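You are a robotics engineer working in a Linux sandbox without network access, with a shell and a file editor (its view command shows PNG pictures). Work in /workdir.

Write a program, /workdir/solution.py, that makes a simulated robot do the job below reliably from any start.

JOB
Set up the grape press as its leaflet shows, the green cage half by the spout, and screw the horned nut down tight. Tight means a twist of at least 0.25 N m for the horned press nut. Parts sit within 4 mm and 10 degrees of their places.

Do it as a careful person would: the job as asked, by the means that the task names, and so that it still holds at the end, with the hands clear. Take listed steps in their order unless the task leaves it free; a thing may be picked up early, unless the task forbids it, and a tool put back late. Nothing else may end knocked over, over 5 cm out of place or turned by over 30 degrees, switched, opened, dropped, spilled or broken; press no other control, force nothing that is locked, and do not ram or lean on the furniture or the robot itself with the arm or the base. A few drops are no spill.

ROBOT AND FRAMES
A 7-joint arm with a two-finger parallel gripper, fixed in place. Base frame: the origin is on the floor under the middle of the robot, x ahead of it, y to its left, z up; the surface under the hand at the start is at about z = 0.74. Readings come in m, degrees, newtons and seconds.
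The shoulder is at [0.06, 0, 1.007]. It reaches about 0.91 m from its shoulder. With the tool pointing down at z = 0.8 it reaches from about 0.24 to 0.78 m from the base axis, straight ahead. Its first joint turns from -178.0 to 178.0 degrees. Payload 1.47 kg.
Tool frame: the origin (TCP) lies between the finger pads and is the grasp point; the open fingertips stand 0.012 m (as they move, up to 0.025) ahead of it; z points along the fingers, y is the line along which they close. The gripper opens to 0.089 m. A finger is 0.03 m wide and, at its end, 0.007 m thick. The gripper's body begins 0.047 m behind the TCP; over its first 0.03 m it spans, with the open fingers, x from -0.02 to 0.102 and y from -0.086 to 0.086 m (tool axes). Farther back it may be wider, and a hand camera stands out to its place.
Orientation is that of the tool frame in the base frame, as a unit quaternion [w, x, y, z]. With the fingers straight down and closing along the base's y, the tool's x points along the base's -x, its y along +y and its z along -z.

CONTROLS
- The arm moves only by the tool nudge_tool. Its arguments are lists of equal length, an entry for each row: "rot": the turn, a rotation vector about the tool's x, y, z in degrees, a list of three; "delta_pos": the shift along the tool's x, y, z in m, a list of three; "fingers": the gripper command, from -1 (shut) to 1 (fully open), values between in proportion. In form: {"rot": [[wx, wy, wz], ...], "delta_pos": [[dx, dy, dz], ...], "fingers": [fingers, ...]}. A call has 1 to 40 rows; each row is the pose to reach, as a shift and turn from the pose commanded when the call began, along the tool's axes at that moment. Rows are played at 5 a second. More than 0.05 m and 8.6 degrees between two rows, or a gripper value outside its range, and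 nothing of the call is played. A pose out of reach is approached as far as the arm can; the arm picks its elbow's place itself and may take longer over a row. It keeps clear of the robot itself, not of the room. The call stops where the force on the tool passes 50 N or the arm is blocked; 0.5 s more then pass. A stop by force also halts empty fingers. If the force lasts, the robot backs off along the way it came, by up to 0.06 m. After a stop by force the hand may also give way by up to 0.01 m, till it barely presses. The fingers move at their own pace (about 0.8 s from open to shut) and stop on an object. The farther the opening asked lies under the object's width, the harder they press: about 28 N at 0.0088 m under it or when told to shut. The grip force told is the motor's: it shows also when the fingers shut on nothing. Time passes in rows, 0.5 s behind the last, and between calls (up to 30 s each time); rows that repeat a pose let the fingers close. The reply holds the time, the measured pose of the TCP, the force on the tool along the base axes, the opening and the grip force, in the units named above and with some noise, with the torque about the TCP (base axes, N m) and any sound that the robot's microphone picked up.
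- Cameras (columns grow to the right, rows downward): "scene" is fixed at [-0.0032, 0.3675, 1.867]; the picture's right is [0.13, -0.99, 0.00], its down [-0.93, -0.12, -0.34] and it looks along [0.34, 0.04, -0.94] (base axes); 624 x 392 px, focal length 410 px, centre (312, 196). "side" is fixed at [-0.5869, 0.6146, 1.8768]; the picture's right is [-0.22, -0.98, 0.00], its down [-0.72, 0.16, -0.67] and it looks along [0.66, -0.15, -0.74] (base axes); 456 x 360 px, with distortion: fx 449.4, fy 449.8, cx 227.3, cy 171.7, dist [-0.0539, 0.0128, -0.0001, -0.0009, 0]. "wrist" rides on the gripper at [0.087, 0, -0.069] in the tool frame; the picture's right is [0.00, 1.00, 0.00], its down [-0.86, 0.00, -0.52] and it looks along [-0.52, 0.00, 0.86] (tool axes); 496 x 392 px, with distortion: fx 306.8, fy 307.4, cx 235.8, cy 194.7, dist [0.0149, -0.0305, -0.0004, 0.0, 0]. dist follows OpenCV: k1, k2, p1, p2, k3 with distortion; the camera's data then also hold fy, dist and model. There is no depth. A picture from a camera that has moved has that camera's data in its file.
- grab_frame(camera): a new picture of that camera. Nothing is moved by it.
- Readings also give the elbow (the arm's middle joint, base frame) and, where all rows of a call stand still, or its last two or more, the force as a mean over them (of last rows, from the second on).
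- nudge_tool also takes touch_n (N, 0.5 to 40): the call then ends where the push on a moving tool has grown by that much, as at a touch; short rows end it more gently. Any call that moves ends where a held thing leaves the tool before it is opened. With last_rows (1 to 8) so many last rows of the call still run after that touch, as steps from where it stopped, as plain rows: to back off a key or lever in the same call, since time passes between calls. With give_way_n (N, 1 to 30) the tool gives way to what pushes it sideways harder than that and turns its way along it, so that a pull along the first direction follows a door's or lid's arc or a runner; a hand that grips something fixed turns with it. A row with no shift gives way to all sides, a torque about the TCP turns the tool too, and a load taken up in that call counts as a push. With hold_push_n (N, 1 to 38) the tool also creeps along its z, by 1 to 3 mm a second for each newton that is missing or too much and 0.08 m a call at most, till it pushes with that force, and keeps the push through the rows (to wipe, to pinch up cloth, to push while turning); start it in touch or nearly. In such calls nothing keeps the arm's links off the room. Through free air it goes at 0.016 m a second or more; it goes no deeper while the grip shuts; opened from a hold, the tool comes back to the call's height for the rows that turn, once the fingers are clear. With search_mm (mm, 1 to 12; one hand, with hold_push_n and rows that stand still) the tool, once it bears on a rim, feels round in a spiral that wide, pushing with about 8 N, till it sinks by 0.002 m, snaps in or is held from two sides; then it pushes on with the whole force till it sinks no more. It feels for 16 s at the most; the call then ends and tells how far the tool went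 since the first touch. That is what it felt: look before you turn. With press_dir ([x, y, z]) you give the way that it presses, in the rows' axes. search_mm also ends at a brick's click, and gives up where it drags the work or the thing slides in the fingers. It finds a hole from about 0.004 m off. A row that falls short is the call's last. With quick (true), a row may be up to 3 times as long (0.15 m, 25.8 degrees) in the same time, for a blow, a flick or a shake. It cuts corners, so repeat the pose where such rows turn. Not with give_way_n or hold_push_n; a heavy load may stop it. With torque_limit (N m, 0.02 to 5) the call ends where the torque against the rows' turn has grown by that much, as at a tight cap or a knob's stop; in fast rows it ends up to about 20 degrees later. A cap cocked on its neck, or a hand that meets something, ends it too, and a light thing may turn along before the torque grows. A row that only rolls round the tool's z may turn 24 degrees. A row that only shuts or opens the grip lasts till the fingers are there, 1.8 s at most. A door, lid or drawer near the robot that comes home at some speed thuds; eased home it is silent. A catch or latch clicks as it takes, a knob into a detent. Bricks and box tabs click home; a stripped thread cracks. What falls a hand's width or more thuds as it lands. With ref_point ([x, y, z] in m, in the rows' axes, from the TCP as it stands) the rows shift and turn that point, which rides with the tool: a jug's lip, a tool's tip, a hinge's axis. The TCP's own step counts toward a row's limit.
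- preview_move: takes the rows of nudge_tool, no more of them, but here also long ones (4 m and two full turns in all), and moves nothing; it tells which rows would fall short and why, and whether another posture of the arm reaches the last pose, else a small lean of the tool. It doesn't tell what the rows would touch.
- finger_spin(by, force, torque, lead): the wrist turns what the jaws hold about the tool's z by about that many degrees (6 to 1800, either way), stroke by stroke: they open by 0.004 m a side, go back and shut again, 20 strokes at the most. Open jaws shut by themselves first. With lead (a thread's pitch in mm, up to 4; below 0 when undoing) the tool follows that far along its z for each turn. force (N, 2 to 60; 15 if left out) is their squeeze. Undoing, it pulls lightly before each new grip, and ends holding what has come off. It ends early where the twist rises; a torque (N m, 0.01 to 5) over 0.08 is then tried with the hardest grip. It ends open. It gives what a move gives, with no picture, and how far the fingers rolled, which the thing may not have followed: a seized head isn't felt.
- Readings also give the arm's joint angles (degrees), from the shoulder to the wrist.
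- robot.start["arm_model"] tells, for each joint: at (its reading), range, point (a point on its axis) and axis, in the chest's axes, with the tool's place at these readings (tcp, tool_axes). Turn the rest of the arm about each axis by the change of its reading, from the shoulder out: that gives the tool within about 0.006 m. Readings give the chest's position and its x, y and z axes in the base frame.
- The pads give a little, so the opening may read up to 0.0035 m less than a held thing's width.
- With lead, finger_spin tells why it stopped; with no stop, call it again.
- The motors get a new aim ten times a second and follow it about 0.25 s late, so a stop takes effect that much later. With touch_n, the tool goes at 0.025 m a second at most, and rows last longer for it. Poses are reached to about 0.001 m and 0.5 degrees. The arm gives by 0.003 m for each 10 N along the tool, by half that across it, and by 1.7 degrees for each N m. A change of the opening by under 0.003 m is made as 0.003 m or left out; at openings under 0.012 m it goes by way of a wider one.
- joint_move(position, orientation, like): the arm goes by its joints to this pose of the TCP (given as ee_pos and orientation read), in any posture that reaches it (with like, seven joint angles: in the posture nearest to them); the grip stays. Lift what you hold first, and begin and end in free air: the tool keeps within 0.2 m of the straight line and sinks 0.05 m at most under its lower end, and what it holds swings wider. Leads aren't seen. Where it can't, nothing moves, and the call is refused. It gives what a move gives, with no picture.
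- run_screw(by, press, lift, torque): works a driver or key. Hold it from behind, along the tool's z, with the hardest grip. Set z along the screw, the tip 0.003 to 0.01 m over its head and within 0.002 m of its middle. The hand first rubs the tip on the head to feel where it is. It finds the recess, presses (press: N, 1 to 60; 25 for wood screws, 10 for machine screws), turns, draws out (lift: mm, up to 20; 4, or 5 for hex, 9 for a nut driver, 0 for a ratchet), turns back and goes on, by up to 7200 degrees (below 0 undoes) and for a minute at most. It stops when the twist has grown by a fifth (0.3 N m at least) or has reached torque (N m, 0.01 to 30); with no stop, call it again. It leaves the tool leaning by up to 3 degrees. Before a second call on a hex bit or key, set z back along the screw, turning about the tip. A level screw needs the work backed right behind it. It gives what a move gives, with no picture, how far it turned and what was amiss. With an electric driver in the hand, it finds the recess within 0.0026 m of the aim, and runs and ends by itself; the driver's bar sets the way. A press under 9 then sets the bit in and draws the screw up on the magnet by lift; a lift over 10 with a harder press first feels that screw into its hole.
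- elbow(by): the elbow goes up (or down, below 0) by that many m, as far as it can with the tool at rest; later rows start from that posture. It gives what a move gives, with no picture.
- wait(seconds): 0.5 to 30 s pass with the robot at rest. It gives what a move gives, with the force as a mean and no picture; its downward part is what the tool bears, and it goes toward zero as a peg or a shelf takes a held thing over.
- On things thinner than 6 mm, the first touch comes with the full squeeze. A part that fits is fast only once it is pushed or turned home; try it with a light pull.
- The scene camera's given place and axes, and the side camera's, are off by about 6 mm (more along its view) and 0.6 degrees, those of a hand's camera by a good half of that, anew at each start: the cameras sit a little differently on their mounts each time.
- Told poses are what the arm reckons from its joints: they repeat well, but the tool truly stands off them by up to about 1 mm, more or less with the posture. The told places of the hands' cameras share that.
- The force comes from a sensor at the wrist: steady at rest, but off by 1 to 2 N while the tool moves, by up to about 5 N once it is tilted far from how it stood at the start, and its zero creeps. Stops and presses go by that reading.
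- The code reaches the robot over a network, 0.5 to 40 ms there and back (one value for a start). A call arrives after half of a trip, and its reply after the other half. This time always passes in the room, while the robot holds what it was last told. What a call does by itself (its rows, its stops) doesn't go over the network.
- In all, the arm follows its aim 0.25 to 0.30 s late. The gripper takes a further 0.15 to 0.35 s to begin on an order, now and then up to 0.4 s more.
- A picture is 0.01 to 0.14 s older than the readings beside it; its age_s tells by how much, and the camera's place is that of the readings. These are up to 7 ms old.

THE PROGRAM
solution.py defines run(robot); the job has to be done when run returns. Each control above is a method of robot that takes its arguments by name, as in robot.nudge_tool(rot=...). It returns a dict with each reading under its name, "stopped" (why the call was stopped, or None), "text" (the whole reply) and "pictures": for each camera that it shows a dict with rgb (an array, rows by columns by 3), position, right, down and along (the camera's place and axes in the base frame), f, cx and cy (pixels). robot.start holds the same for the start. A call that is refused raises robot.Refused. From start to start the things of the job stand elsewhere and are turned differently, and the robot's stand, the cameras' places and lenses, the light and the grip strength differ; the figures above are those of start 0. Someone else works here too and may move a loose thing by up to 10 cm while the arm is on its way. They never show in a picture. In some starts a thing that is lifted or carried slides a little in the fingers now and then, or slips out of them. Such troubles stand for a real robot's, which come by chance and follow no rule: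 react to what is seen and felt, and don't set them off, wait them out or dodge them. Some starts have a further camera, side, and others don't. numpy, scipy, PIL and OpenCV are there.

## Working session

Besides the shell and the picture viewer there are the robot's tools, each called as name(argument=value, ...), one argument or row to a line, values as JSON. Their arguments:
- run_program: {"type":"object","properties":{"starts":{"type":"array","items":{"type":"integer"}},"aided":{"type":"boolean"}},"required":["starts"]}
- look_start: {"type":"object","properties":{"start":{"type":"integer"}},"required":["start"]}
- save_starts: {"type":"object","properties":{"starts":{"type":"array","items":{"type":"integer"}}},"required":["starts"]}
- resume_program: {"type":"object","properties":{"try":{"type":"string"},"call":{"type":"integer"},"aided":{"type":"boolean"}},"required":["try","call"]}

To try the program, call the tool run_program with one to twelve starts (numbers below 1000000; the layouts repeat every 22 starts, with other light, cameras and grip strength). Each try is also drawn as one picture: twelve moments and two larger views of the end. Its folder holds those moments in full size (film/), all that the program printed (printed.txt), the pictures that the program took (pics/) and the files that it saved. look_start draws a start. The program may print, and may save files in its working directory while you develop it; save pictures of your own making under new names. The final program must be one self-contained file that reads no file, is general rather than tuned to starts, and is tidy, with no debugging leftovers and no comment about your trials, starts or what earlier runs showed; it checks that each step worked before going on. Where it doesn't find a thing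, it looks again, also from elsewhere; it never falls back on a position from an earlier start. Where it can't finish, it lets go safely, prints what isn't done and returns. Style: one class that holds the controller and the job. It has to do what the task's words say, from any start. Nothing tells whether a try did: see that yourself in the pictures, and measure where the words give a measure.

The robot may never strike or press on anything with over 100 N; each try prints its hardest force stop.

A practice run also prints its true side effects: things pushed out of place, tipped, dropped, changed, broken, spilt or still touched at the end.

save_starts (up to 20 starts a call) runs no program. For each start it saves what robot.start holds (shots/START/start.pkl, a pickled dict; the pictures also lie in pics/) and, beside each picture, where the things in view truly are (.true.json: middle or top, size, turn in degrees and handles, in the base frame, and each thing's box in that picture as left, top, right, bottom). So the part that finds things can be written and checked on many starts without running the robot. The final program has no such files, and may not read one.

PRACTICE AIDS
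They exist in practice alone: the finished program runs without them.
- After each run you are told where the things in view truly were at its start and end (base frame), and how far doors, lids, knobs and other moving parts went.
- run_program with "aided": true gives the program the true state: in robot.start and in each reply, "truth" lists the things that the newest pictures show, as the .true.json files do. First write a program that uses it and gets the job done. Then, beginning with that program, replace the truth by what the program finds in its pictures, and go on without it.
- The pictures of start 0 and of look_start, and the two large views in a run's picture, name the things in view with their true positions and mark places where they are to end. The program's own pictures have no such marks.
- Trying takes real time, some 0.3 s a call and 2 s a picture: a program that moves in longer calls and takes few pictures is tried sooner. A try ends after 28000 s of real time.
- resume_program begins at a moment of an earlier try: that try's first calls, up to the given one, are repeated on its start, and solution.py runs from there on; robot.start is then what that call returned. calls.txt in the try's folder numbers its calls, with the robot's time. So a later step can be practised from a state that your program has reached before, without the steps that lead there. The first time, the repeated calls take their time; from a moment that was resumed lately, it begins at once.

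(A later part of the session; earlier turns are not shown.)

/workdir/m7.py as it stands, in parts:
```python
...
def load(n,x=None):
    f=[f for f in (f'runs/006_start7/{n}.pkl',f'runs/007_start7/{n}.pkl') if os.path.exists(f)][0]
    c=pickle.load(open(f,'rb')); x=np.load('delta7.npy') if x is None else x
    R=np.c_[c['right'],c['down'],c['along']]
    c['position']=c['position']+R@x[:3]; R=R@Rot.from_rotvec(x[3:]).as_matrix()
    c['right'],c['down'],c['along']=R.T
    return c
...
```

```bash
cd /workdir && cat dims.py dims2.py dims3.py dims4.py geo.py sheet.py
```

```text
import core,pickle,os,sys
from core import *
def V(n):
    f=[f for f in (f'runs/006_start7/{n}.pkl',f'runs/007_start7/{n}.pkl',n) if os.path.exists(f)][0]
    return make_view(pickle.load(open(f,'rb')))
d7=np.load('delta7.npy'); D7=twist(np.r_[d7[:3],np.degrees(d7[3:])])
def fitdims(build,dims,free,names,pose,out=None,cam=False,zfree=0.002,D=None,pv=0.0,reaches=(6,5,4,3,2,2,2),crop=None,f=3,tilt=1e-4,cols=3):
    D=D7 if D is None else D
    views=[V(n) for n in names]
    core.COUNTS={'rec':True,'n':[],'i':0}; base=shape(build(Bag(**dims))); core.COUNTS['rec']=False
    keys=list(free); cache={}
    def sh(x):
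        k=tuple(x[12:12+len(keys)])
        if k not in cache:
            core.COUNTS['i']=0; d=dict(dims)
            for a,b in zip(keys,k): d[a]+=b
            cache[k]=shape(build(Bag(**d)))
        return cache[k]
    def scene(x):
        s=sh(x); o=12+len(keys)
        return [(v,s,inv(twist(np.r_[x[o+3*i:o+3*i+3],0,0,0])@v.told@D@twist(x[6:12]))@pose@twist(x[:6]),()) for i,v in enumerate(views)]
    spread=[.005,.005,zfree,tilt,tilt,5]+([.002]*3+[.3]*3 if cam else [1e-7]*6)+[free[k] for k in keys]+[max(pv,1e-7)]*3*len(views)
    x,sup,cov=refine(scene,spread,reaches)
    P=pose@twist(x[:6])
    print('pose',P[:3,3].round(4),np.degrees(np.arctan2(P[1,0],P[0,0])).round(2),x[3:5].round(2),'support %.2f'%sup,'cam',(x[6:9]*1e3).round(2),x[9:12].round(2))
    print({k:(round(float(dims[k]+x[12+i]),2),round(float(cov[12+i]),2)) for i,k in enumerate(keys)})
    if pv: print((x[12+len(keys):].reshape(-1,3)*1e3).round(2).tolist())
    if out:
        items=scene(x); ims=[]
        for v,s,T,_ in items:
            im=draw(v,items,f)
            if crop:
                c=project(v,apply(T,[s.edges[:,:3].mean(0)]))[0]*f
                a=int(np.clip(c[0]-crop/2,0,im.shape[1]-crop));b=int(np.clip(c[1]-crop/2,0,im.shape[0]-crop)); im=im[b:b+crop,a:a+crop]
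            ims.append(im)
        while len(ims)%cols: ims.append(ims[0]*0)
        cv2.imwrite(out,np.vstack([np.hstack(ims[k:k+cols]) for k in range(0,len(ims),cols)]))
    core.COUNTS=None
    return D@twist(x[6:12])
def press(d):
    gap=np.degrees(np.arcsin(d.so/d.ro)); g2=np.degrees(np.arcsin(d.si/d.ri))
    p=arc(d.ro,d.top,span=(gap,360-gap))+arc(d.ri,d.top,span=(g2,360-g2))+arc(d.ri2,d.floor,span=(g2,360-g2))+arc(d.ro2,d.bot,span=(gap,360-gap))
    p+=drum_solid(d.ro-1,d.bot,d.floor)
    for a in np.arange(18,350,12): p+=box((d.ri+.3,d.ro-.3),(-11,11),(d.bot,d.top),a)[-1:]
    for s in (1,-1):
        p+=path([(104,s*d.so,d.top),(d.end,s*d.so,d.top),(d.end,s*d.si,d.top),(d.s1,s*d.si,d.top),(d.s1,s*d.sy,d.top),(d.s0,s*d.sy,d.top),(d.s0,s*d.si,d.top),(100,s*d.si,d.top)],False)
        p+=line((104,s*d.si,d.floor),(d.end,s*d.si,d.floor))+line((104,s*d.so,d.sb),(d.end,s*d.so,d.sb))+line((d.end,s*d.so,d.sb),(d.end,s*d.so,d.top))+line((d.end,s*d.si,d.floor),(d.end,s*d.si,d.top))
        p+=box((100,d.end),(s*d.si,s*d.so),(d.sb,d.top))[-1:]
    p+=line((d.end,-d.si,d.floor),(d.end,d.si,d.floor))+line((d.end,-d.so,d.sb),(d.end,d.so,d.sb))+box((100,d.end),(-d.so,d.so),(d.sb,d.floor))[-1:]
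    p+=arc(d.rt,d.h)+rod((0,0,d.floor),(0,0,70),d.r0)+rod((0,0,80),(0,0,d.h-2),d.r1)+arc(d.r0,d.floor)+drum_solid(7,d.floor,d.h)
    for a in (60,180,300):
        c=polar(d.fr,a)[0,:2]; p+=arc(d.fR,d.fh,c)+arc(d.fR,0,c)+drum_solid(d.fR,0,d.fh,c)
    return p
PD=dict(ro=106,ro2=106,ri=101,ri2=101,top=50,floor=30,bot=26,so=21,si=13.5,end=140,s0=115.6,s1=120.4,sy=17.8,sb=26,rt=6,h=182,r0=7.5,r1=7.5,fr=110,fR=17,fh=4)
if __name__=='__main__':
    D=fitdims(press,PD,{k:2 for k in PD},['base0','base1','base2','base3','base4','base5','spout0','spout1','spout2','spout3','ring0','black1'],frame((0.5296,-0.001,0.74),180),'v/a.png',cam=True,zfree=1e-6,f=1.3,pv=0.0002)
    np.save('D7.npy',D)
from dims import *
PD.update(bot=31,ro2=104,ri2=99,floor=36,top=51,sb=32,fr=106,fh=5)
D=fitdims(press,PD,{k:2 for k in PD},['base0','base1','base2','base3','base4','base5','spout0','spout1','spout2','spout3','ring0','black1'],frame((0.5296,-0.001,0.74),180),'v/a.png',cam=True,zfree=1e-6,f=1.3,pv=0.0002,reaches=(4,3,2,2,2))
np.save('D7.npy',D)
def block(d): return box((-d.l,d.l),(-d.w,d.w),(0,d.h))
for p,y in [((0.401,-0.139),-23),((0.489,-0.199),2),((0.469,-0.261),13)]:
    fitdims(block,dict(l=50,w=12,h=24),dict(l=1,w=1,h=1),['base0','base1','base2','base3','base4','base5','rack0','rack1','rack2'],frame((*p,0.74),y),D=D,pv=0.0002)
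def board(d):
    a=np.degrees(np.arcsin(d.g/d.R));b=np.degrees(np.arcsin(d.g/d.r));p=[]
    for z in (0,d.t):
        p+=arc(d.R,z,span=(-90+a,90-a))+arc(d.r,z,span=(-90+b,90-b))+line((d.g,d.r,z),(d.g,d.R,z))+line((d.g,-d.r,z),(d.g,-d.R,z))
    p+=drum_solid(d.R,0,d.t,span=(-89,89))+line((d.g,d.R,0),(d.g,d.R,d.t))+line((d.g,-d.R,0),(d.g,-d.R,d.t))
    p+=arc(d.kr,d.kh,(d.k,0))+arc(d.kr,d.kl,(d.k,0))+drum_solid(d.kr,d.kl,d.kh,(d.k,0))+arc(d.nr,d.t,(d.k,0))
    return p
BD=dict(R=68,r=14,g=0.7,t=14,k=42,kr=9,kh=33,kl=27,nr=7)
fitdims(board,BD,{k:1.5 for k in BD},['board0','board1'],frame((0.620,-0.4055,0.74),6),'v/b.png',D=D,pv=0.0002,f=4,crop=900,cols=2,zfree=1e-6)
fitdims(board,BD,{k:1.5 for k in BD},['base0','base1','base5','base4'],frame((0.579,-0.157,0.74),0),'v/c.png',D=D,pv=0.0002,f=5,crop=700,cols=2,zfree=1e-6)
from dims import *
D=np.load('D7.npy')
def cage(d):
    p=[]
    for k in range(10):
        p+=box((d.ri,d.ro),(-d.w,d.w),(0,d.h),(k-4.5)*d.da)
    for z0,z1 in ((d.b0,d.b1),(d.b2,d.b3)):
        p+=arc(d.rb,z0,span=(-80,80))+arc(d.rb,z1,span=(-80,80))
    for s in (1,-1):
        c=(d.lx,s*d.ly)
        p+=drum(d.lr,d.l0,d.l1,c)+arc(d.lh,d.l1,c)
    return p
CD=dict(ri=72,ro=80,w=10,h=82,da=18,b0=11,b1=21,b2=60,b3=70,rb=82,lx=0,ly=96,lr=8,l0=45,l1=65,lh=4)
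def cpose(c,yaw): return frame((*c,0.74),yaw-90)@frame((-0.037,0,0))
fr={k:2 for k in CD};fr['da']=0.2
fitdims(cage,CD,fr,['green0','green1','green2','green3','green4','base3'],cpose((0.48,0.252),-100),'v/a.png',D=D,pv=0.0002,f=2.2,crop=660,zfree=1e-6,reaches=(5,4,4,3,3,2,2,2))
CD.update(l0=20,l1=40)
fitdims(cage,CD,fr,['black0','black1','black2','black3','green3','base3'],cpose((0.617,0.223),-96),'v/b.png',D=D,pv=0.0002,f=2.2,crop=660,zfree=1e-6,reaches=(5,4,4,3,3,2,2,2))
from dims import *
D=np.load('D7.npy')
def go(b,d,names,pose,out,**k): fitdims(b,d,{q:1.5 for q in d},names,pose,out,D=D,pv=0.0002,zfree=1e-6,reaches=(5,4,4,3,3,2,2,2),**{'f':4,'crop':480,'cols':4,**k})
def nut(d):
    p=arc(d.r,d.z0)+arc(d.r,d.z1)+rod((0,0,d.z0),(0,0,d.z1),d.r)+arc(d.rt,d.h)+arc(d.rh,d.h)+drum_solid(d.r,d.z0,d.z1)+drum_solid(d.rt,0,d.h)
    for s in (1,-1):
        p+=rod((s*19,0,d.az),(s*32,0,d.az),d.ar)+ball((s*d.bx,0,d.bz),d.br)+rod((s*38,0,d.cz),(s*42,0,d.dz),d.ar)+drum_solid(d.br*.8,d.bz-4,d.bz+4,(s*d.bx,0))
    return p
go(nut,dict(r=19,z0=2,z1=21,rt=16,h=23,rh=8.5,az=12,ar=5,bx=47,bz=32,br=7.5,cz=15,dz=21),['nut0','nut1','nut2','green3','green2','green0','green4','plate0'],frame((0.3724,0.3358,0.74),84),'v/1.png',f=2.2)
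def plate(d): return box((-d.l,d.l),(-d.w,d.w),(0,d.t))+arc(d.r0,d.t)+arc(d.r,d.z1)+arc(d.rt,d.h)+arc(d.rh,d.h)+drum_solid(d.r,d.t,d.h-1)
go(plate,dict(l=42,w=24,t=9,r0=19.5,r=19.5,z1=19,rt=18.5,h=20,rh=8.7),['plate0','plate1','green0','green4'],frame((0.3313,0.2043,0.74),-99),'v/2.png',f=2.5)
def ring(d): return drum(d.r,0,d.h)+arc(d.rh,d.h)
go(ring,dict(r=18,h=9,rh=8.7),['ring0','spout0','spout1','spout3'],frame((0.4155,0.0725,0.74)),'v/3.png')
go(ring,dict(r=12,h=60,rh=8.7),['sleeve0','base1','base4','green2'],frame((0.3085,-0.0955,0.74)),'v/4.png')
def pin(d): return arc(d.rt,d.h)+rod((0,0,d.z2),(0,0,d.h-2),d.r)+rod((0,0,d.z1),(0,0,d.z2-4),d.rn)+rod((0,0,31),(0,0,d.z1),d.rs)+arc(d.rn,d.z1)+drum_solid(d.r,d.z2,d.h)+drum_solid(d.rn,d.z1,d.z2)
go(pin,dict(rt=7.5,h=77,r=8,z2=66,z1=46,rn=6.5,rs=3),['rack0','rack1','rack2','rack3'],frame((0.3547,-0.2936,0.74)),'v/5.png',f=5)
def strainer(d): return box((-d.t,d.t),(-d.w,d.w),(d.z,d.h))+box((-d.t2,d.t2),(-d.w2,d.w2),(30,d.z))
go(strainer,dict(t=4,w=17,z=43,h=55,t2=1.8,w2=17),['rack0','rack1','rack2','rack3'],frame((0.355,-0.345,0.74),90),'v/6.png',f=5)
def rack(d): return box((-d.l,d.l),(-d.w,d.w),(0,d.h))
go(rack,dict(l=67,w=24,h=30),['rack0','rack1','rack2','rack3'],frame((0.355,-0.3,0.74),90),'v/7.png',f=2)
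cv2.imwrite('v/a.png',np.vstack([cv2.imread(f'v/{k}.png') for k in (1,2,3)]))
cv2.imwrite('v/b.png',np.vstack([cv2.imread(f'v/{k}.png') for k in (4,5,6,7)]))
import numpy as np, json, cv2
def ray(cam,uv):
    K=np.array([[cam['f'],0,cam['cx']],[0,cam.get('fy',cam['f']),cam['cy']],[0,0,1.]])
    d=np.array(cam.get('dist',[0,0,0,0,0]),float)
    xy=cv2.undistortPoints(np.array(uv,float).reshape(-1,1,2),K,d).reshape(-1,2)
    R=np.array([cam['right'],cam['down'],cam['along']])
    return np.c_[xy,np.ones(len(xy))]@R
def onz(cam,uv,z):
    r=ray(cam,uv); p=np.array(cam['position'])
    return p+r*((z-p[2])/r[:,2])[:,None]
def proj(cam,P):
    R=np.array([cam['right'],cam['down'],cam['along']])
    q=(np.array(P,float).reshape(-1,3)-cam['position'])@R.T
    K=np.array([[cam['f'],0,cam['cx']],[0,cam.get('fy',cam['f']),cam['cy']],[0,0,1.]])
    d=np.array(cam.get('dist',[0,0,0,0,0]),float)
    return cv2.projectPoints(q,np.zeros(3),np.zeros(3),K,d)[0].reshape(-1,2)
def tri(cams,uvs):
    A=np.zeros((3,3));b=np.zeros(3)
    for c,uv in zip(cams,uvs):
        r=ray(c,uv)[0]; r/=np.linalg.norm(r); M=np.eye(3)-np.outer(r,r); A+=M;b+=M@np.array(c['position'])
    return np.linalg.solve(A,b)
import cv2,pickle,numpy as np,sys
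def load(p): 
    d=pickle.load(open(p,'rb')); return d
def sheet(run,names,out,f=2,cols=2,gain=1.3):
    ims=[]
    for n in names:
        i=load(f'{run}/{n}.pkl')['rgb'][...,::-1]
        i=np.clip(255*(i/255.)**0.8*gain,0,255).astype(np.uint8)
        i=cv2.resize(i,None,fx=f,fy=f,interpolation=cv2.INTER_CUBIC); cv2.putText(i,n,(5,20),0,0.7,(0,255,255),2); ims.append(i)
    while len(ims)%cols: ims.append(ims[0]*0)
    cv2.imwrite(out,np.vstack([np.hstack(ims[k:k+cols]) for k in range(0,len(ims),cols)]))
if __name__=='__main__':
    sheet(sys.argv[1],sys.argv[5:],sys.argv[2],float(sys.argv[3]),int(sys.argv[4]),1.1)
```

View /workdir/start0/pics/000_scene.png

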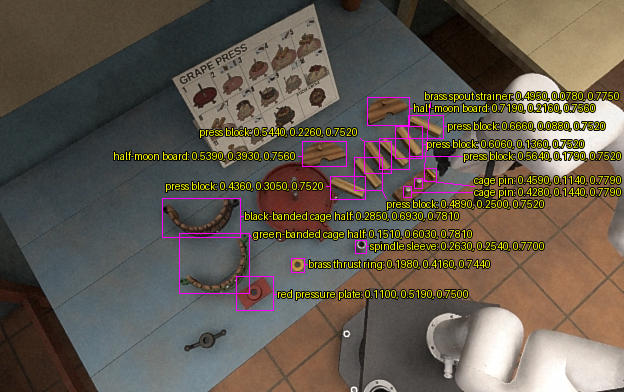

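```bash
cd /workdir && cat leaf.py && ls -la v runs/* | head -120
```

```text
from geo import *
import pickle
cams=[pickle.load(open(f'runs/007_start7/leaf{k}.pkl','rb')) for k in range(4)]
# plane through SIFT triangulation
sift=cv2.SIFT_create()
F=[sift.detectAndCompute(cv2.resize(cv2.cvtColor(c['rgb'],cv2.COLOR_RGB2GRAY),None,fx=2,fy=2,interpolation=cv2.INTER_CUBIC),None) for c in cams]
pts=[]
for a,b in [(0,2),(0,3),(1,3),(2,3)]:
    for m,n in cv2.BFMatcher().knnMatch(F[a][1],F[b][1],k=2):
        if m.distance<0.6*n.distance:
            u=(np.array(F[a][0][m.queryIdx].pt)-.5)/2;v=(np.array(F[b][0][m.trainIdx].pt)-.5)/2
            P=tri([cams[a],cams[b]],[u,v])
            if np.linalg.norm(proj(cams[a],P)[0]-u)<2 and 0.68<P[0]<0.9 and P[2]>0.745 and b==3: pts.append(P)
pts=np.array(pts);print(len(pts))
for _ in range(3):
    m=pts.mean(0);n=np.linalg.svd(pts-m)[2][2];e=(pts-m)@n;pts=pts[abs(e)<2*e.std()]
n*=-np.sign(n[0]);print(m,n,e.std())
r=np.cross([0,0,1],n);r/=np.linalg.norm(r);u=np.cross(n,r)
out=[]
for c,uv in [(cams[2],(241,177)),(cams[1],(242,190))]:
    d=ray(c,[uv])[0];C=c['position']+d*((m-c['position'])@n)/(d@n)
    s=0.00008;g=(np.arange(1000)-500)*s
    X,Y=np.meshgrid(g,-g)
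    uv=proj(c,C+X.ravel()[:,None]*r+Y.ravel()[:,None]*u).reshape(1000,1000,2).astype(np.float32)
    o=cv2.remap(c['rgb'],uv[...,0],uv[...,1],cv2.INTER_LANCZOS4)
    out.append(np.clip(o*1.6,0,255).astype(np.uint8))
cv2.imwrite('v/a.png',np.hstack(out)[...,::-1])
runs/003_start0:
total 6880
drwxr-xr-x 4 agent agent    4096 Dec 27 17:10 .
drwxr-xr-x 7 agent agent    4096 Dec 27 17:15 ..
-rw-r--r-- 1 agent agent     403 Jan  1  1970 calls.txt
drwxr-xr-x 2 agent agent    4096 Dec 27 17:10 film
-rw-r--r-- 1 agent agent 1114198 Jan  1  1970 film.png
-rw-r--r-- 1 agent agent  586085 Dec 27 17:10 l0.pkl
-rw-r--r-- 1 agent agent  586085 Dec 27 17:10 l1.pkl
-rw-r--r-- 1 agent agent  586085 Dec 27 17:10 l2.pkl
-rw-r--r-- 1 agent agent  586085 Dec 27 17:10 l3.pkl
-rw-r--r-- 1 agent agent  586085 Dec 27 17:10 l4.pkl
-rw-r--r-- 1 agent agent  586085 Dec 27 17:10 l5.pkl
-rw-r--r-- 1 agent agent  586085 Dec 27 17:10 l6.pkl
-rw-r--r-- 1 agent agent  586085 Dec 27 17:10 l7.pkl
-rw-r--r-- 1 agent agent  586085 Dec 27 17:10 l8.pkl
-rw-r--r-- 1 agent agent  586085 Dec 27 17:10 l9.pkl
drwxr-xr-x 2 agent agent    4096 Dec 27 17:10 pics
-rw-r--r-- 1 agent agent    3837 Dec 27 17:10 printed.txt
-rw-r--r-- 1 agent agent    2950 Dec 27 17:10 solution.py

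runs/004_start8:
total 12
drwxr-xr-x 3 agent agent 4096 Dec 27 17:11 .
drwxr-xr-x 7 agent agent 4096 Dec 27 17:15 ..
drwxr-xr-x 2 agent agent 4096 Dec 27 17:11 pics

runs/005_start7:
total 21612
drwxr-xr-x 4 agent agent    4096 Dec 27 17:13 .
drwxr-xr-x 7 agent agent    4096 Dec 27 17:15 ..
-rw-r--r-- 1 agent agent  583987 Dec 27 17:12 base0.pkl
-rw-r--r-- 1 agent agent  583987 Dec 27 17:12 base1.pkl
-rw-r--r-- 1 agent agent  583987 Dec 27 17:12 base2.pkl
-rw-r--r-- 1 agent agent  583987 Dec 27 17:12 base3.pkl
-rw-r--r-- 1 agent agent  583987 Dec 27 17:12 base4.pkl
-rw-r--r-- 1 agent agent  583987 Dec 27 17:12 base5.pkl
-rw-r--r-- 1 agent agent  583987 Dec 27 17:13 black0.pkl
-rw-r--r-- 1 agent agent  583987 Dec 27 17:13 black1.pkl
-rw-r--r-- 1 agent agent  583987 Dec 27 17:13 black2.pkl
-rw-r--r-- 1 agent agent  583987 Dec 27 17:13 black3.pkl
-rw-r--r-- 1 agent agent  583987 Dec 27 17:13 board0.pkl
-rw-r--r-- 1 agent agent  583987 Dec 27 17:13 board1.pkl
-rw-r--r-- 1 agent agent    2046 Jan  1  1970 calls.txt
drwxr-xr-x 2 agent agent    4096 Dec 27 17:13 film
-rw-r--r-- 1 agent agent 1589313 Jan  1  1970 film.png
-rw-r--r-- 1 agent agent  583987 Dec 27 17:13 green0.pkl
-rw-r--r-- 1 agent agent  583987 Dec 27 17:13 green1.pkl
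-rw-r--r-- 1 agent agent  583987 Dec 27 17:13 green2.pkl
-rw-r--r-- 1 agent agent  583987 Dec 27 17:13 green3.pkl
-rw-r--r-- 1 agent agent  583987 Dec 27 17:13 green4.pkl
-rw-r--r-- 1 agent agent  583987 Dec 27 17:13 leaf0.pkl
-rw-r--r-- 1 agent agent  583987 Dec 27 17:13 leaf1.pkl
-rw-r--r-- 1 agent agent  583987 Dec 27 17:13 leaf2.pkl
-rw-r--r-- 1 agent agent  583987 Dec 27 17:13 nut0.pkl
-rw-r--r-- 1 agent agent  583987 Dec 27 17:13 nut1.pkl
-rw-r--r-- 1 agent agent  583987 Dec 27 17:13 nut2.pkl
drwxr-xr-x 2 agent agent    4096 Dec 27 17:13 pics
-rw-r--r-- 1 agent agent  583987 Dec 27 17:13 plate0.pkl
-rw-r--r-- 1 agent agent  583987 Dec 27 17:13 plate1.pkl
-rw-r--r-- 1 agent agent    7021 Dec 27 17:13 printed.txt
-rw-r--r-- 1 agent agent  583987 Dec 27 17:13 rack0.pkl
-rw-r--r-- 1 agent agent  583987 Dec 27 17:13 rack1.pkl
-rw-r--r-- 1 agent agent  583987 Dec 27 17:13 rack2.pkl
-rw-r--r-- 1 agent agent  583987 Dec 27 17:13 rack3.pkl
-rw-r--r-- 1 agent agent  583987 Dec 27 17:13 ring0.pkl
-rw-r--r-- 1 agent agent  583987 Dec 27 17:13 sleeve0.pkl
-rw-r--r-- 1 agent agent    4367 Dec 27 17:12 solution.py
-rw-r--r-- 1 agent agent  583987 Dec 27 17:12 spout0.pkl
-rw-r--r-- 1 agent agent  583987 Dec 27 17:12 spout1.pkl
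-rw-r--r-- 1 agent agent  583987 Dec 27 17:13 spout2.pkl
-rw-r--r-- 1 agent agent  583987 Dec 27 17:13 spout3.pkl

runs/006_start7:
total 10640
drwxr-xr-x 4 agent agent    4096 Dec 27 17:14 .
drwxr-xr-x 7 agent agent    4096 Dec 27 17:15 ..
-rw-r--r-- 1 agent agent  584031 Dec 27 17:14 base0.pkl
-rw-r--r-- 1 agent agent  584031 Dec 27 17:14 base1.pkl
-rw-r--r-- 1 agent agent  584031 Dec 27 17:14 base2.pkl
-rw-r--r-- 1 agent agent  584031 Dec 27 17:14 base3.pkl
-rw-r--r-- 1 agent agent  584031 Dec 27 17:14 base4.pkl
-rw-r--r-- 1 agent agent  584031 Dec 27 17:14 base5.pkl
-rw-r--r-- 1 agent agent  584031 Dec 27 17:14 board0.pkl
-rw-r--r-- 1 agent agent  584031 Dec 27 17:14 board1.pkl
-rw-r--r-- 1 agent agent     866 Jan  1  1970 calls.txt
drwxr-xr-x 2 agent agent    4096 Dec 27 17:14 film
-rw-r--r-- 1 agent agent 1484846 Jan  1  1970 film.png
drwxr-xr-x 2 agent agent    4096 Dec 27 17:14 pics
-rw-r--r-- 1 agent agent    4824 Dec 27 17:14 printed.txt
-rw-r--r-- 1 agent agent  584031 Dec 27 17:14 rack0.pkl
-rw-r--r-- 1 agent agent  584031 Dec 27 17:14 rack1.pkl
-rw-r--r-- 1 agent agent  584031 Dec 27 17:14 rack2.pkl
-rw-r--r-- 1 agent agent  584031 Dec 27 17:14 rack3.pkl
-rw-r--r-- 1 agent agent    4953 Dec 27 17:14 solution.py
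-rw-r--r-- 1 agent agent  584031 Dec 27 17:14 spout0.pkl
-rw-r--r-- 1 agent agent  584031 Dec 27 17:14 spout1.pkl
-rw-r--r-- 1 agent agent  584031 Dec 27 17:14 spout2.pkl
-rw-r--r-- 1 agent agent  584031 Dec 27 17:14 spout3.pkl

runs/007_start7:
total 12992
drwxr-xr-x 4 agent agent    4096 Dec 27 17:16 .
drwxr-xr-x 7 agent agent    4096 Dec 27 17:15 ..
-rw-r--r-- 1 agent agent  584031 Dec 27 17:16 black0.pkl
-rw-r--r-- 1 agent agent  584031 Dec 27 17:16 black1.pkl
-rw-r--r-- 1 agent agent  584031 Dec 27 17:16 black2.pkl
-rw-r--r-- 1 agent agent  584031 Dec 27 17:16 black3.pkl
-rw-r--r-- 1 agent agent    1266 Jan  1  1970 calls.txt
drwxr-xr-x 2 agent agent    4096 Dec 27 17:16 film
-rw-r--r-- 1 agent agent 1549906 Jan  1  1970 film.png
-rw-r--r-- 1 agent agent  584031 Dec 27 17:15 green0.pkl
-rw-r--r-- 1 agent agent  584031 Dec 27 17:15 green1.pkl
-rw-r--r-- 1 agent agent  584031 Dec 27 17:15 green2.pkl
-rw-r--r-- 1 agent agent  584031 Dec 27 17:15 green3.pkl
-rw-r--r-- 1 agent agent  584031 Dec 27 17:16 green4.pkl
-rw-r--r-- 1 agent agent  584031 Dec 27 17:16 leaf0.pkl
-rw-r--r-- 1 agent agent  584031 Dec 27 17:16 leaf1.pkl
-rw-r--r-- 1 agent agent  584031 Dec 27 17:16 leaf2.pkl
-rw-r--r-- 1 agent agent  584031 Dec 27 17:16 leaf3.pkl
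```

```bash
cd /workdir && python3 sheet.py runs/007_start7 v/leaf.png 2 2 leaf0 leaf1 leaf2 leaf3 && python3 sheet.py runs/006_start7 v/base.png 1.5 3 base0 base1 spout0 spout1 rack0 board0
```

```text
(no output)
```

View /workdir/v/leaf.png

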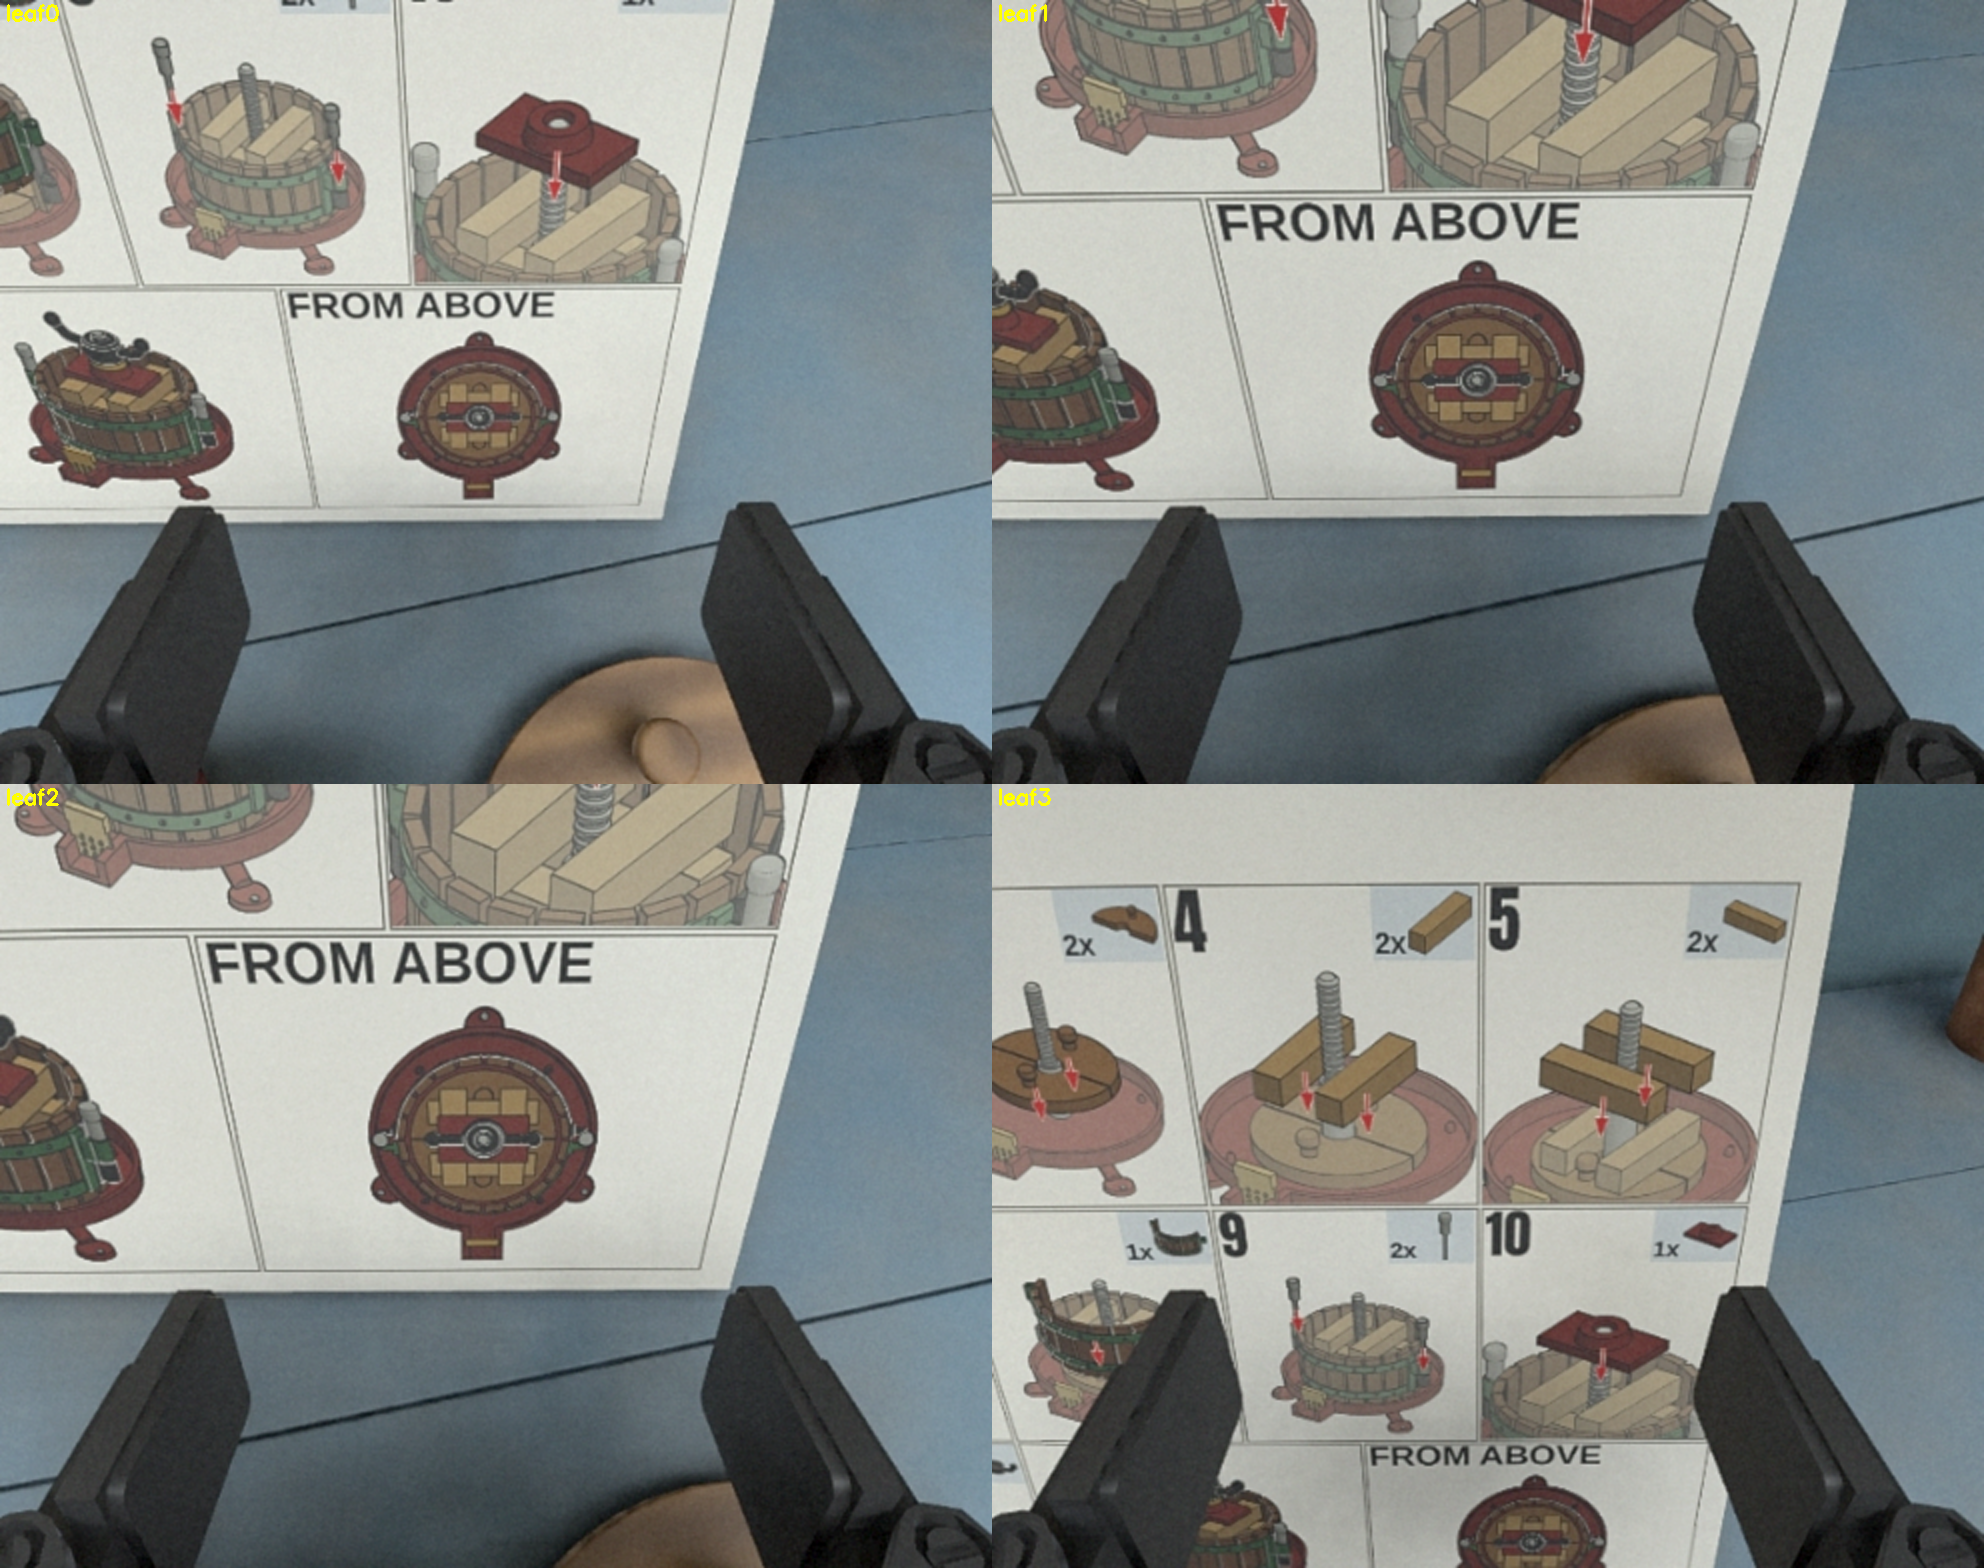

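View /workdir/v/base.png

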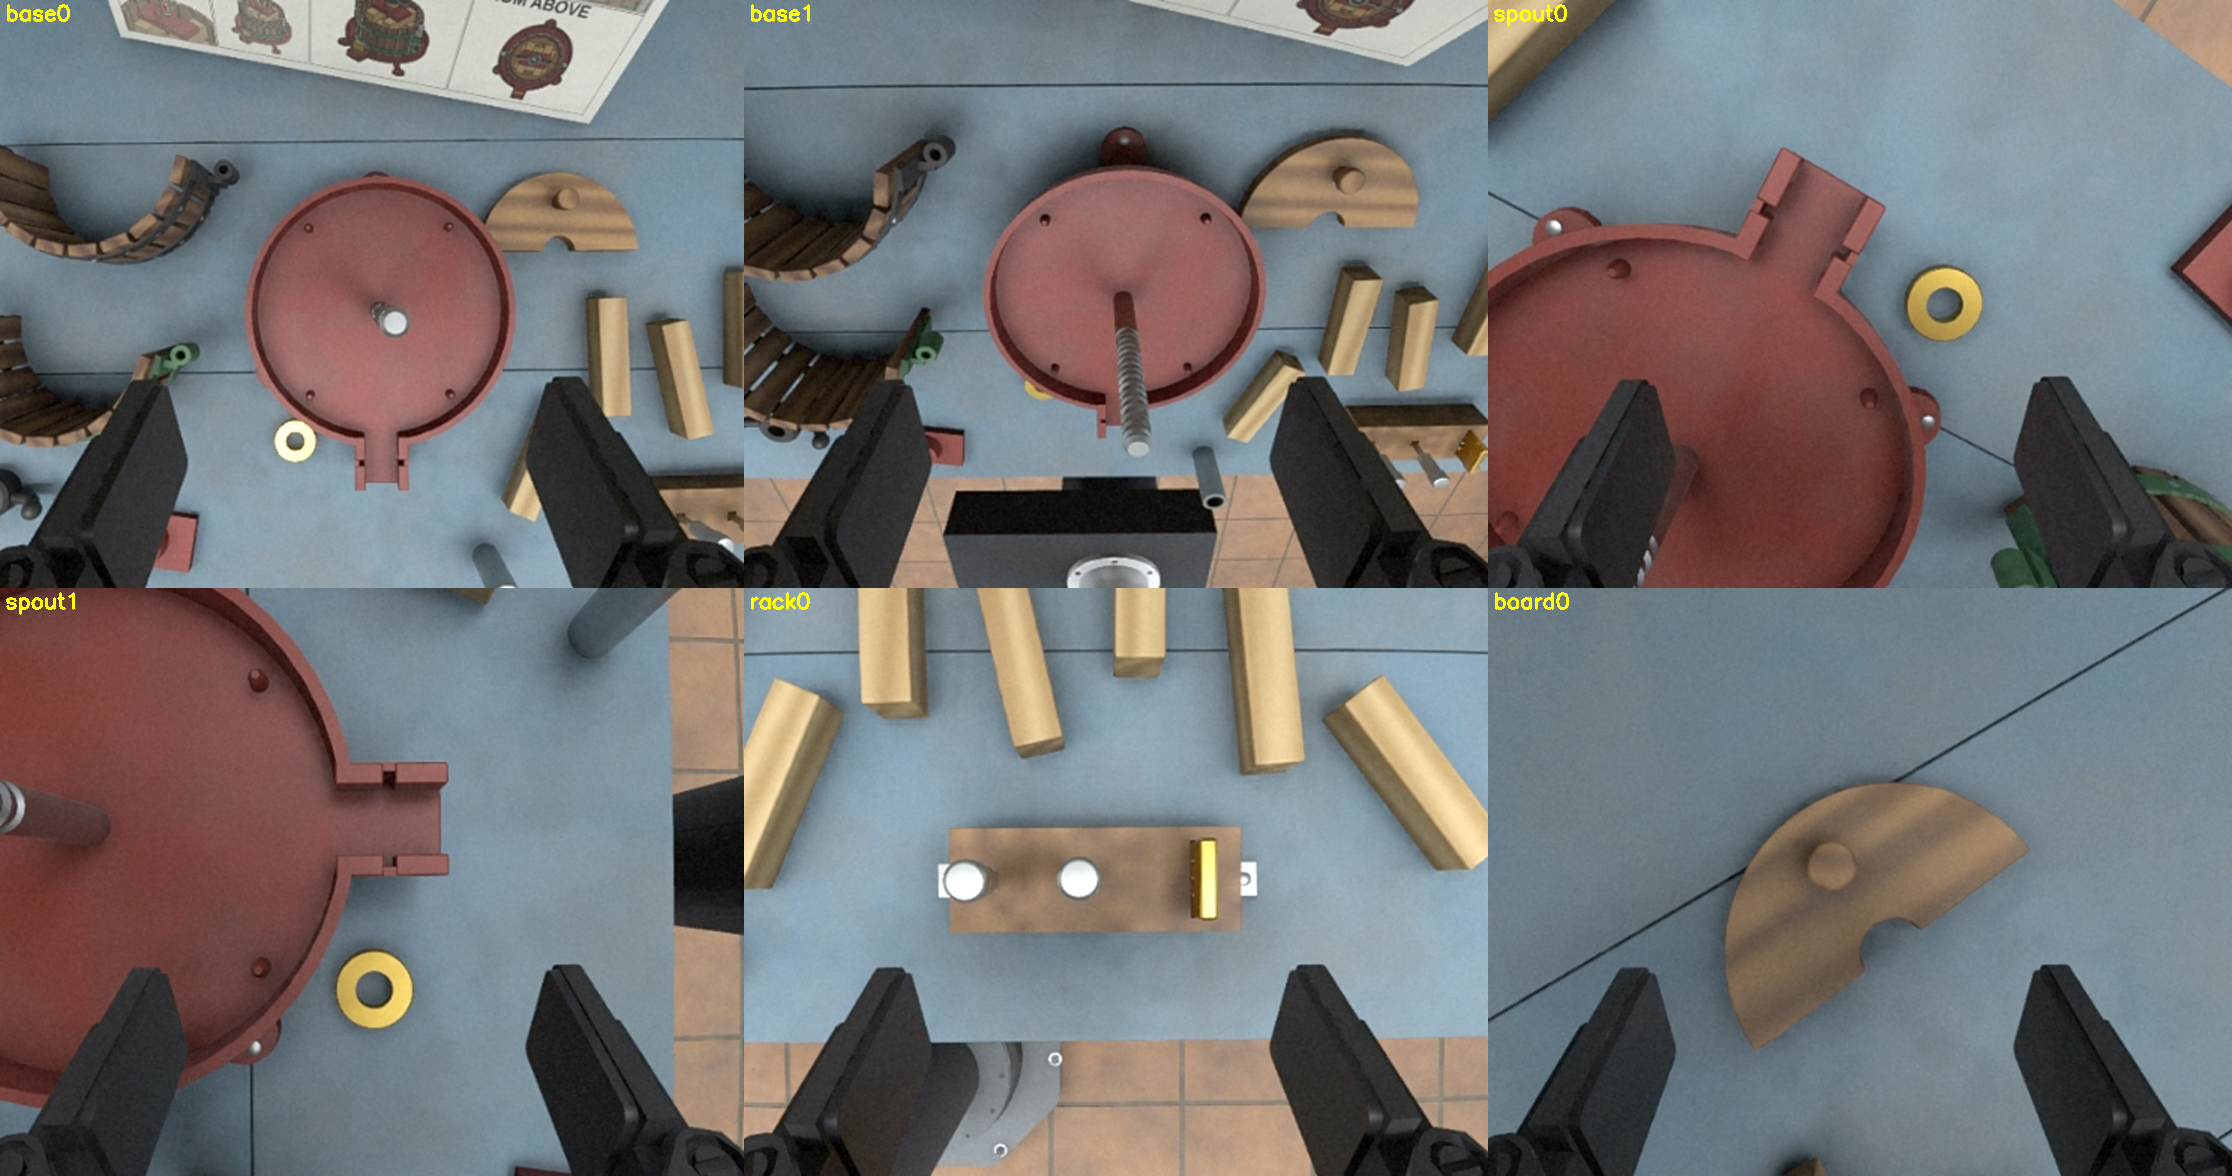

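```bash
cd /workdir && python3 -c "
import pickle,json,numpy as np
for s in range(22):
    d=pickle.load(open(f'shots/{s}/start.pkl','rb'))
    t=json.load(open(f'shots/{s}/pics/000_scene.true.json'))
    print(s,d['chest position'],np.round(d['chest axes'][0],3),d['ee_pos'],d['joint angles'],list(d['pictures']),np.round(d['pictures']['scene']['position'],2),d['pictures']['scene']['rgb'].shape, round(d['pictures']['scene']['f']))
d=pickle.load(open(f'shots/0/start.pkl','rb'))
print(json.dumps(d['arm_model'])); print(d['text'])
print(json.dumps(t)[:1500])
"
```

```text
0 [0.0001, 0.0001, 1.0069] [ 1. -0.  0.] [0.3745, 0.0844, 1.0851] [71.5, -41.6, -37.7, 123.8, -23.9, 91.1, -139.1] ['scene', 'wrist', 'side'] [-0.    0.37  1.87] (392, 624, 3) 410
1 [-0.0003, 0.0001, 1.0071] [ 1. -0.  0.] [0.3152, 0.2514, 1.1436] [44.2, -21.3, 0.3, 109.0, 0.1, 92.2, -135.6] ['scene', 'wrist', 'side'] [0.33 0.15 1.96] (392, 624, 3) 314
2 [0.0, -0.0001, 1.0069] [ 1. -0.  0.] [0.343, 0.2854, 1.1349] [45.0, -13.3, 0.2, 103.3, 0.2, 90.0, -135.1] ['scene', 'wrist', 'side'] [0.28 0.04 1.88] (392, 624, 3) 368
3 [0.0, 0.0001, 1.0069] [ 1. -0.  0.] [0.3419, 0.192, 1.1313] [58.3, -26.7, -17.2, 114.0, -7.7, 91.5, -137.5] ['scene', 'wrist', 'side'] [0.39 0.44 1.93] (392, 624, 3) 412
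4 [-0.0, -0.0, 1.0071] [ 1. -0.  0.] [0.307, 0.2911, 1.1499] [49.2, -16.3, 0.4, 103.6, 0.1, 92.9, -130.5] ['scene', 'wrist', 'side'] [ 0.38 -0.18  2.21] (392, 624, 3) 456
5 [-0.0001, 0.0, 1.007] [ 1. -0.  0.] [0.4364, 0.2032, 1.0648] [52.5, -10.9, -21.7, 111.6, -4.1, 78.6, -148.1] ['scene', 'wrist', 'side'] [0.19 0.5  1.89] (392, 624, 3) 337
6 [-0.0001, 0.0, 1.0072] [ 1. -0.  0.] [0.3767, -0.0529, 1.0742] [-99.1, -67.4, 45.5, 122.8, 44.4, 109.6, 120.4] ['scene', 'wrist', 'side'] [0.18 0.13 1.87] (392, 624, 3) 538
7 [0.0003, 0.0001, 1.0068] [1. 0. 0.] [0.3734, 0.1171, 1.0679] [69.9, -37.0, -35.5, 125.8, -20.5, 85.9, -138.3] ['scene', 'wrist', 'side'] [ 0.03 -0.35  2.14] (392, 624, 3) 534
8 [-0.0, 0.0001, 1.007] [ 1. -0.  0.] [0.4197, 0.2473, 1.1372] [35.3, -6.5, -0.7, 96.1, -0.1, 90.4, -145.3] ['scene', 'wrist', 'side'] [0.51 0.42 1.9 ] (392, 624, 3) 538
9 [0.0, -0.0001, 1.007] [ 1. -0.  0.] [0.3349, 0.3992, 1.1283] [55.1, 2.8, 0.3, 87.1, 0.0, 90.2, -124.5] ['scene', 'wrist', 'side'] [ 0.24 -0.    2.2 ] (392, 624, 3) 531
10 [0.0001, 0.0, 1.007] [ 1. -0.  0.] [0.2111, 0.3156, 1.1181] [64.0, -23.9, 0.3, 115.3, 0.1, 88.5, -115.7] ['scene', 'wrist', 'side'] [0.2  0.25 1.91] (392, 624, 3) 449
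11 [-0.0001, -0.0001, 1.007] [ 1. -0.  0.] [0.2181, 0.4255, 1.1655] [69.3, -1.5, 0.4, 85.9, 0.0, 95.6, -110.4] ['scene', 'wrist', 'side'] [ 0.36 -0.08  2.23] (392, 624, 3) 464
12 [-0.0001, 0.0001, 1.007] [ 1. -0.  0.] [0.4206, 0.3031, 1.1415] [39.5, 0.6, 0.6, 87.5, 0.0, 91.9, -139.9] ['scene', 'wrist', 'side'] [0.04 0.4  1.86] (392, 624, 3) 349
13 [-0.0002, 0.0, 1.007] [1. 0. 0.] [0.3843, 0.2581, 1.0901] [40.0, -12.3, -1.3, 109.8, -0.3, 82.6, -141.2] ['scene', 'wrist', 'side'] [0.32 0.   1.84] (392, 624, 3) 474
14 [-0.0, 0.0003, 1.0072] [ 1. -0.  0.] [0.3723, -0.0581, 1.1414] [-93.1, -53.9, 41.7, 111.7, 34.8, 110.0, 128.1] ['scene', 'wrist', 'side'] [ 0.28 -0.06  2.18] (392, 624, 3) 538
15 [0.0002, -0.0, 1.0068] [ 1. -0.  0.] [0.3846, 0.0745, 1.0977] [79.9, -44.8, -42.4, 119.7, -28.5, 95.8, -136.1] ['scene', 'wrist', 'side'] [0.2  0.23 1.9 ] (392, 624, 3) 422
16 [-0.0001, 0.0001, 1.0071] [ 1. -0.  0.] [0.2255, 0.3573, 1.1237] [64.6, -15.4, 0.4, 107.1, 0.1, 88.2, -114.9] ['scene', 'wrist', 'side'] [0.25 0.21 1.97] (392, 624, 3) 452
17 [0.0, -0.0001, 1.0071] [ 1. -0.  0.] [0.1964, 0.4392, 1.1452] [71.7, -1.5, 1.0, 89.2, 0.0, 92.3, -107.2] ['scene', 'wrist', 'side'] [0.24 0.04 1.9 ] (392, 624, 3) 538
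18 [-0.0001, 0.0, 1.007] [ 1. -0.  0.] [0.1526, 0.4797, 1.1149] [78.1, 2.9, 1.0, 89.2, 0.0, 87.9, -100.9] ['scene', 'wrist', 'side'] [0.21 0.14 1.92] (392, 624, 3) 502
19 [0.0001, 0.0, 1.007] [ 1. -0.  0.] [0.375, 0.3469, 1.1299] [45.3, -0.5, 2.5, 90.7, 0.0, 89.8, -132.2] ['scene', 'wrist', 'side'] [0.69 0.61 1.85] (392, 624, 3) 493
20 [0.0, -0.0001, 1.0068] [ 1. -0.  0.] [0.1011, 0.3896, 1.1047] [83.4, -16.3, 0.4, 111.2, 0.1, 85.2, -96.1] ['scene', 'wrist', 'side'] [0.13 0.16 1.9 ] (392, 624, 3) 538
21 [-0.0002, -0.0002, 1.0069] [ 1. -0.  0.] [0.4043, 0.004, 1.0793] [83.0, -55.6, -48.6, 119.9, -39.1, 101.0, -138.3] ['scene', 'wrist', 'side'] [-0.03  0.23  1.87] (392, 624, 3) 432
{"at": [71.45, -41.56, -37.68, 123.76, -23.92, 91.1, -139.13], "range": [[-175.0, 175.0], [-116.0, 118.0], [-175.0, 175.0], [-3.0, 181.0], [-175.0, 175.0], [-95.0, 178.0], [-175.0, 175.0]], "point": [[0.06, 0.0, 0.0], [0.06, 0.0, 0.0], [-0.0018, -0.1843, 0.2192], [0.0385, -0.165, 0.2468], [0.3168, 0.0345, 0.3247], [0.3168, 0.0345, 0.3247], [0.3743, 0.0844, 0.2278]], "axis": [[0.0, 0.0, 1.0], [-0.9481, 0.3181, 0.0], [-0.211, -0.6289, 0.7483], [-0.6049, 0.6854, 0.4055], [0.7557, 0.6547, 0.0207], [-0.6548, 0.7558, 0.0], [0.0011, 0.001, -1.0]], "slides": [false, false, false, false, false, false, false], "tcp": [0.3745, 0.0845, 0.078], "tool_axes": [[-1.0, -0.0006, -0.0011], [-0.0006, 1.0, 0.001], [0.0011, 0.001, -1.0]]}
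time_s: 0.0
ee_pos: [0.3745, 0.0844, 1.0851]
orientation: [0.001, 0.0, 1.0, 0.001]
contact_force: [0.0, 0.0, 0.0]
moment: [0.0, 0.0, 0.0]
gripper_width: 0.0889
grip_force: 0.0
joint angles: [71.5, -41.6, -37.7, 123.8, -23.9, 91.1, -139.1]
elbow: [0.0382, -0.165, 1.2539]
chest position: [0.0001, 0.0001, 1.0069]
chest axes: [[1.0, -0.0002, 0.0], [0.0002, 1.0, 0.0], [0.0, 0.0, 1.0]]
{"time_s": 0.0, "things": [{"name": "black-banded cage half", "centre": [0.288, 0.754, 0.781], "size": [0.208, 0.09, 0.082], "yaw": -56.0, "tilt": 0, "foot_top_z": [0.74, 0.822], "box": [112, 175, 188, 221]}, {"name": "green-banded cage half", "centre": [0.196, 0.634, 0.781], "size": [0.208, 0.09, 0.082], "yaw": -53.0, "tilt": 0, "foot_top_z": [0.74, 0.822], "box": [137, 211, 216, 263]}, {"name": "half-moon board", "centre": [0.586, 0.372, 0.756], "size": [0.136, 0.067, 0.033], "yaw": -51.0, "tilt": 0, "foot_top_z": [0.74, 0.773], "box": [296, 130, 340, 161]}, {"name": "half-moon board", "centre": [0.724, 0.206, 0.756], "size": [0.136, 0.067, 0.033], "yaw": -37.0, "tilt": 0, "foot_top_z": [0.74, 0.773], "box": [362, 102, 401, 135]}, {"name": "press block", "centre": [0.428, 0.285, 0.752], "size": [0.1, 0.024, 0.024], "yaw": 49.0, "tilt": 0, "foot_top_z": [0.74, 0.764], "box": [318, 179, 345, 213]}, {"name": "press block", "centre": [0.467, 0.24, 0.752], "size": [0.1, 0.024, 0.024], "yaw": 26.0, "tilt": 0, "foot_top_z": [0.74, 0.764], "box": [341, 169, 358, 205]}, {"name": "press block", "centre": [0.533, 0.214, 0.752], "size": [0.1, 0.024, 0.024], "yaw": 40.0, "tilt": 0, "foot_top_z": [0.74, 0.764], "box": [351, 151, 376, 185]}, {"name": "press block", "centre": [0.551, 0.151, 0.752], "size": [0.1, 0.024, 0.024], "yaw": 47.0, "tilt": 0, "foot_top_z": [0.74, 0.764], "box": [372, 151, 400, 184]},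 {"name": "press block", "centre": [0.619, 0.14, 0.752], "size": [0.1, 0.024, 0.024
```

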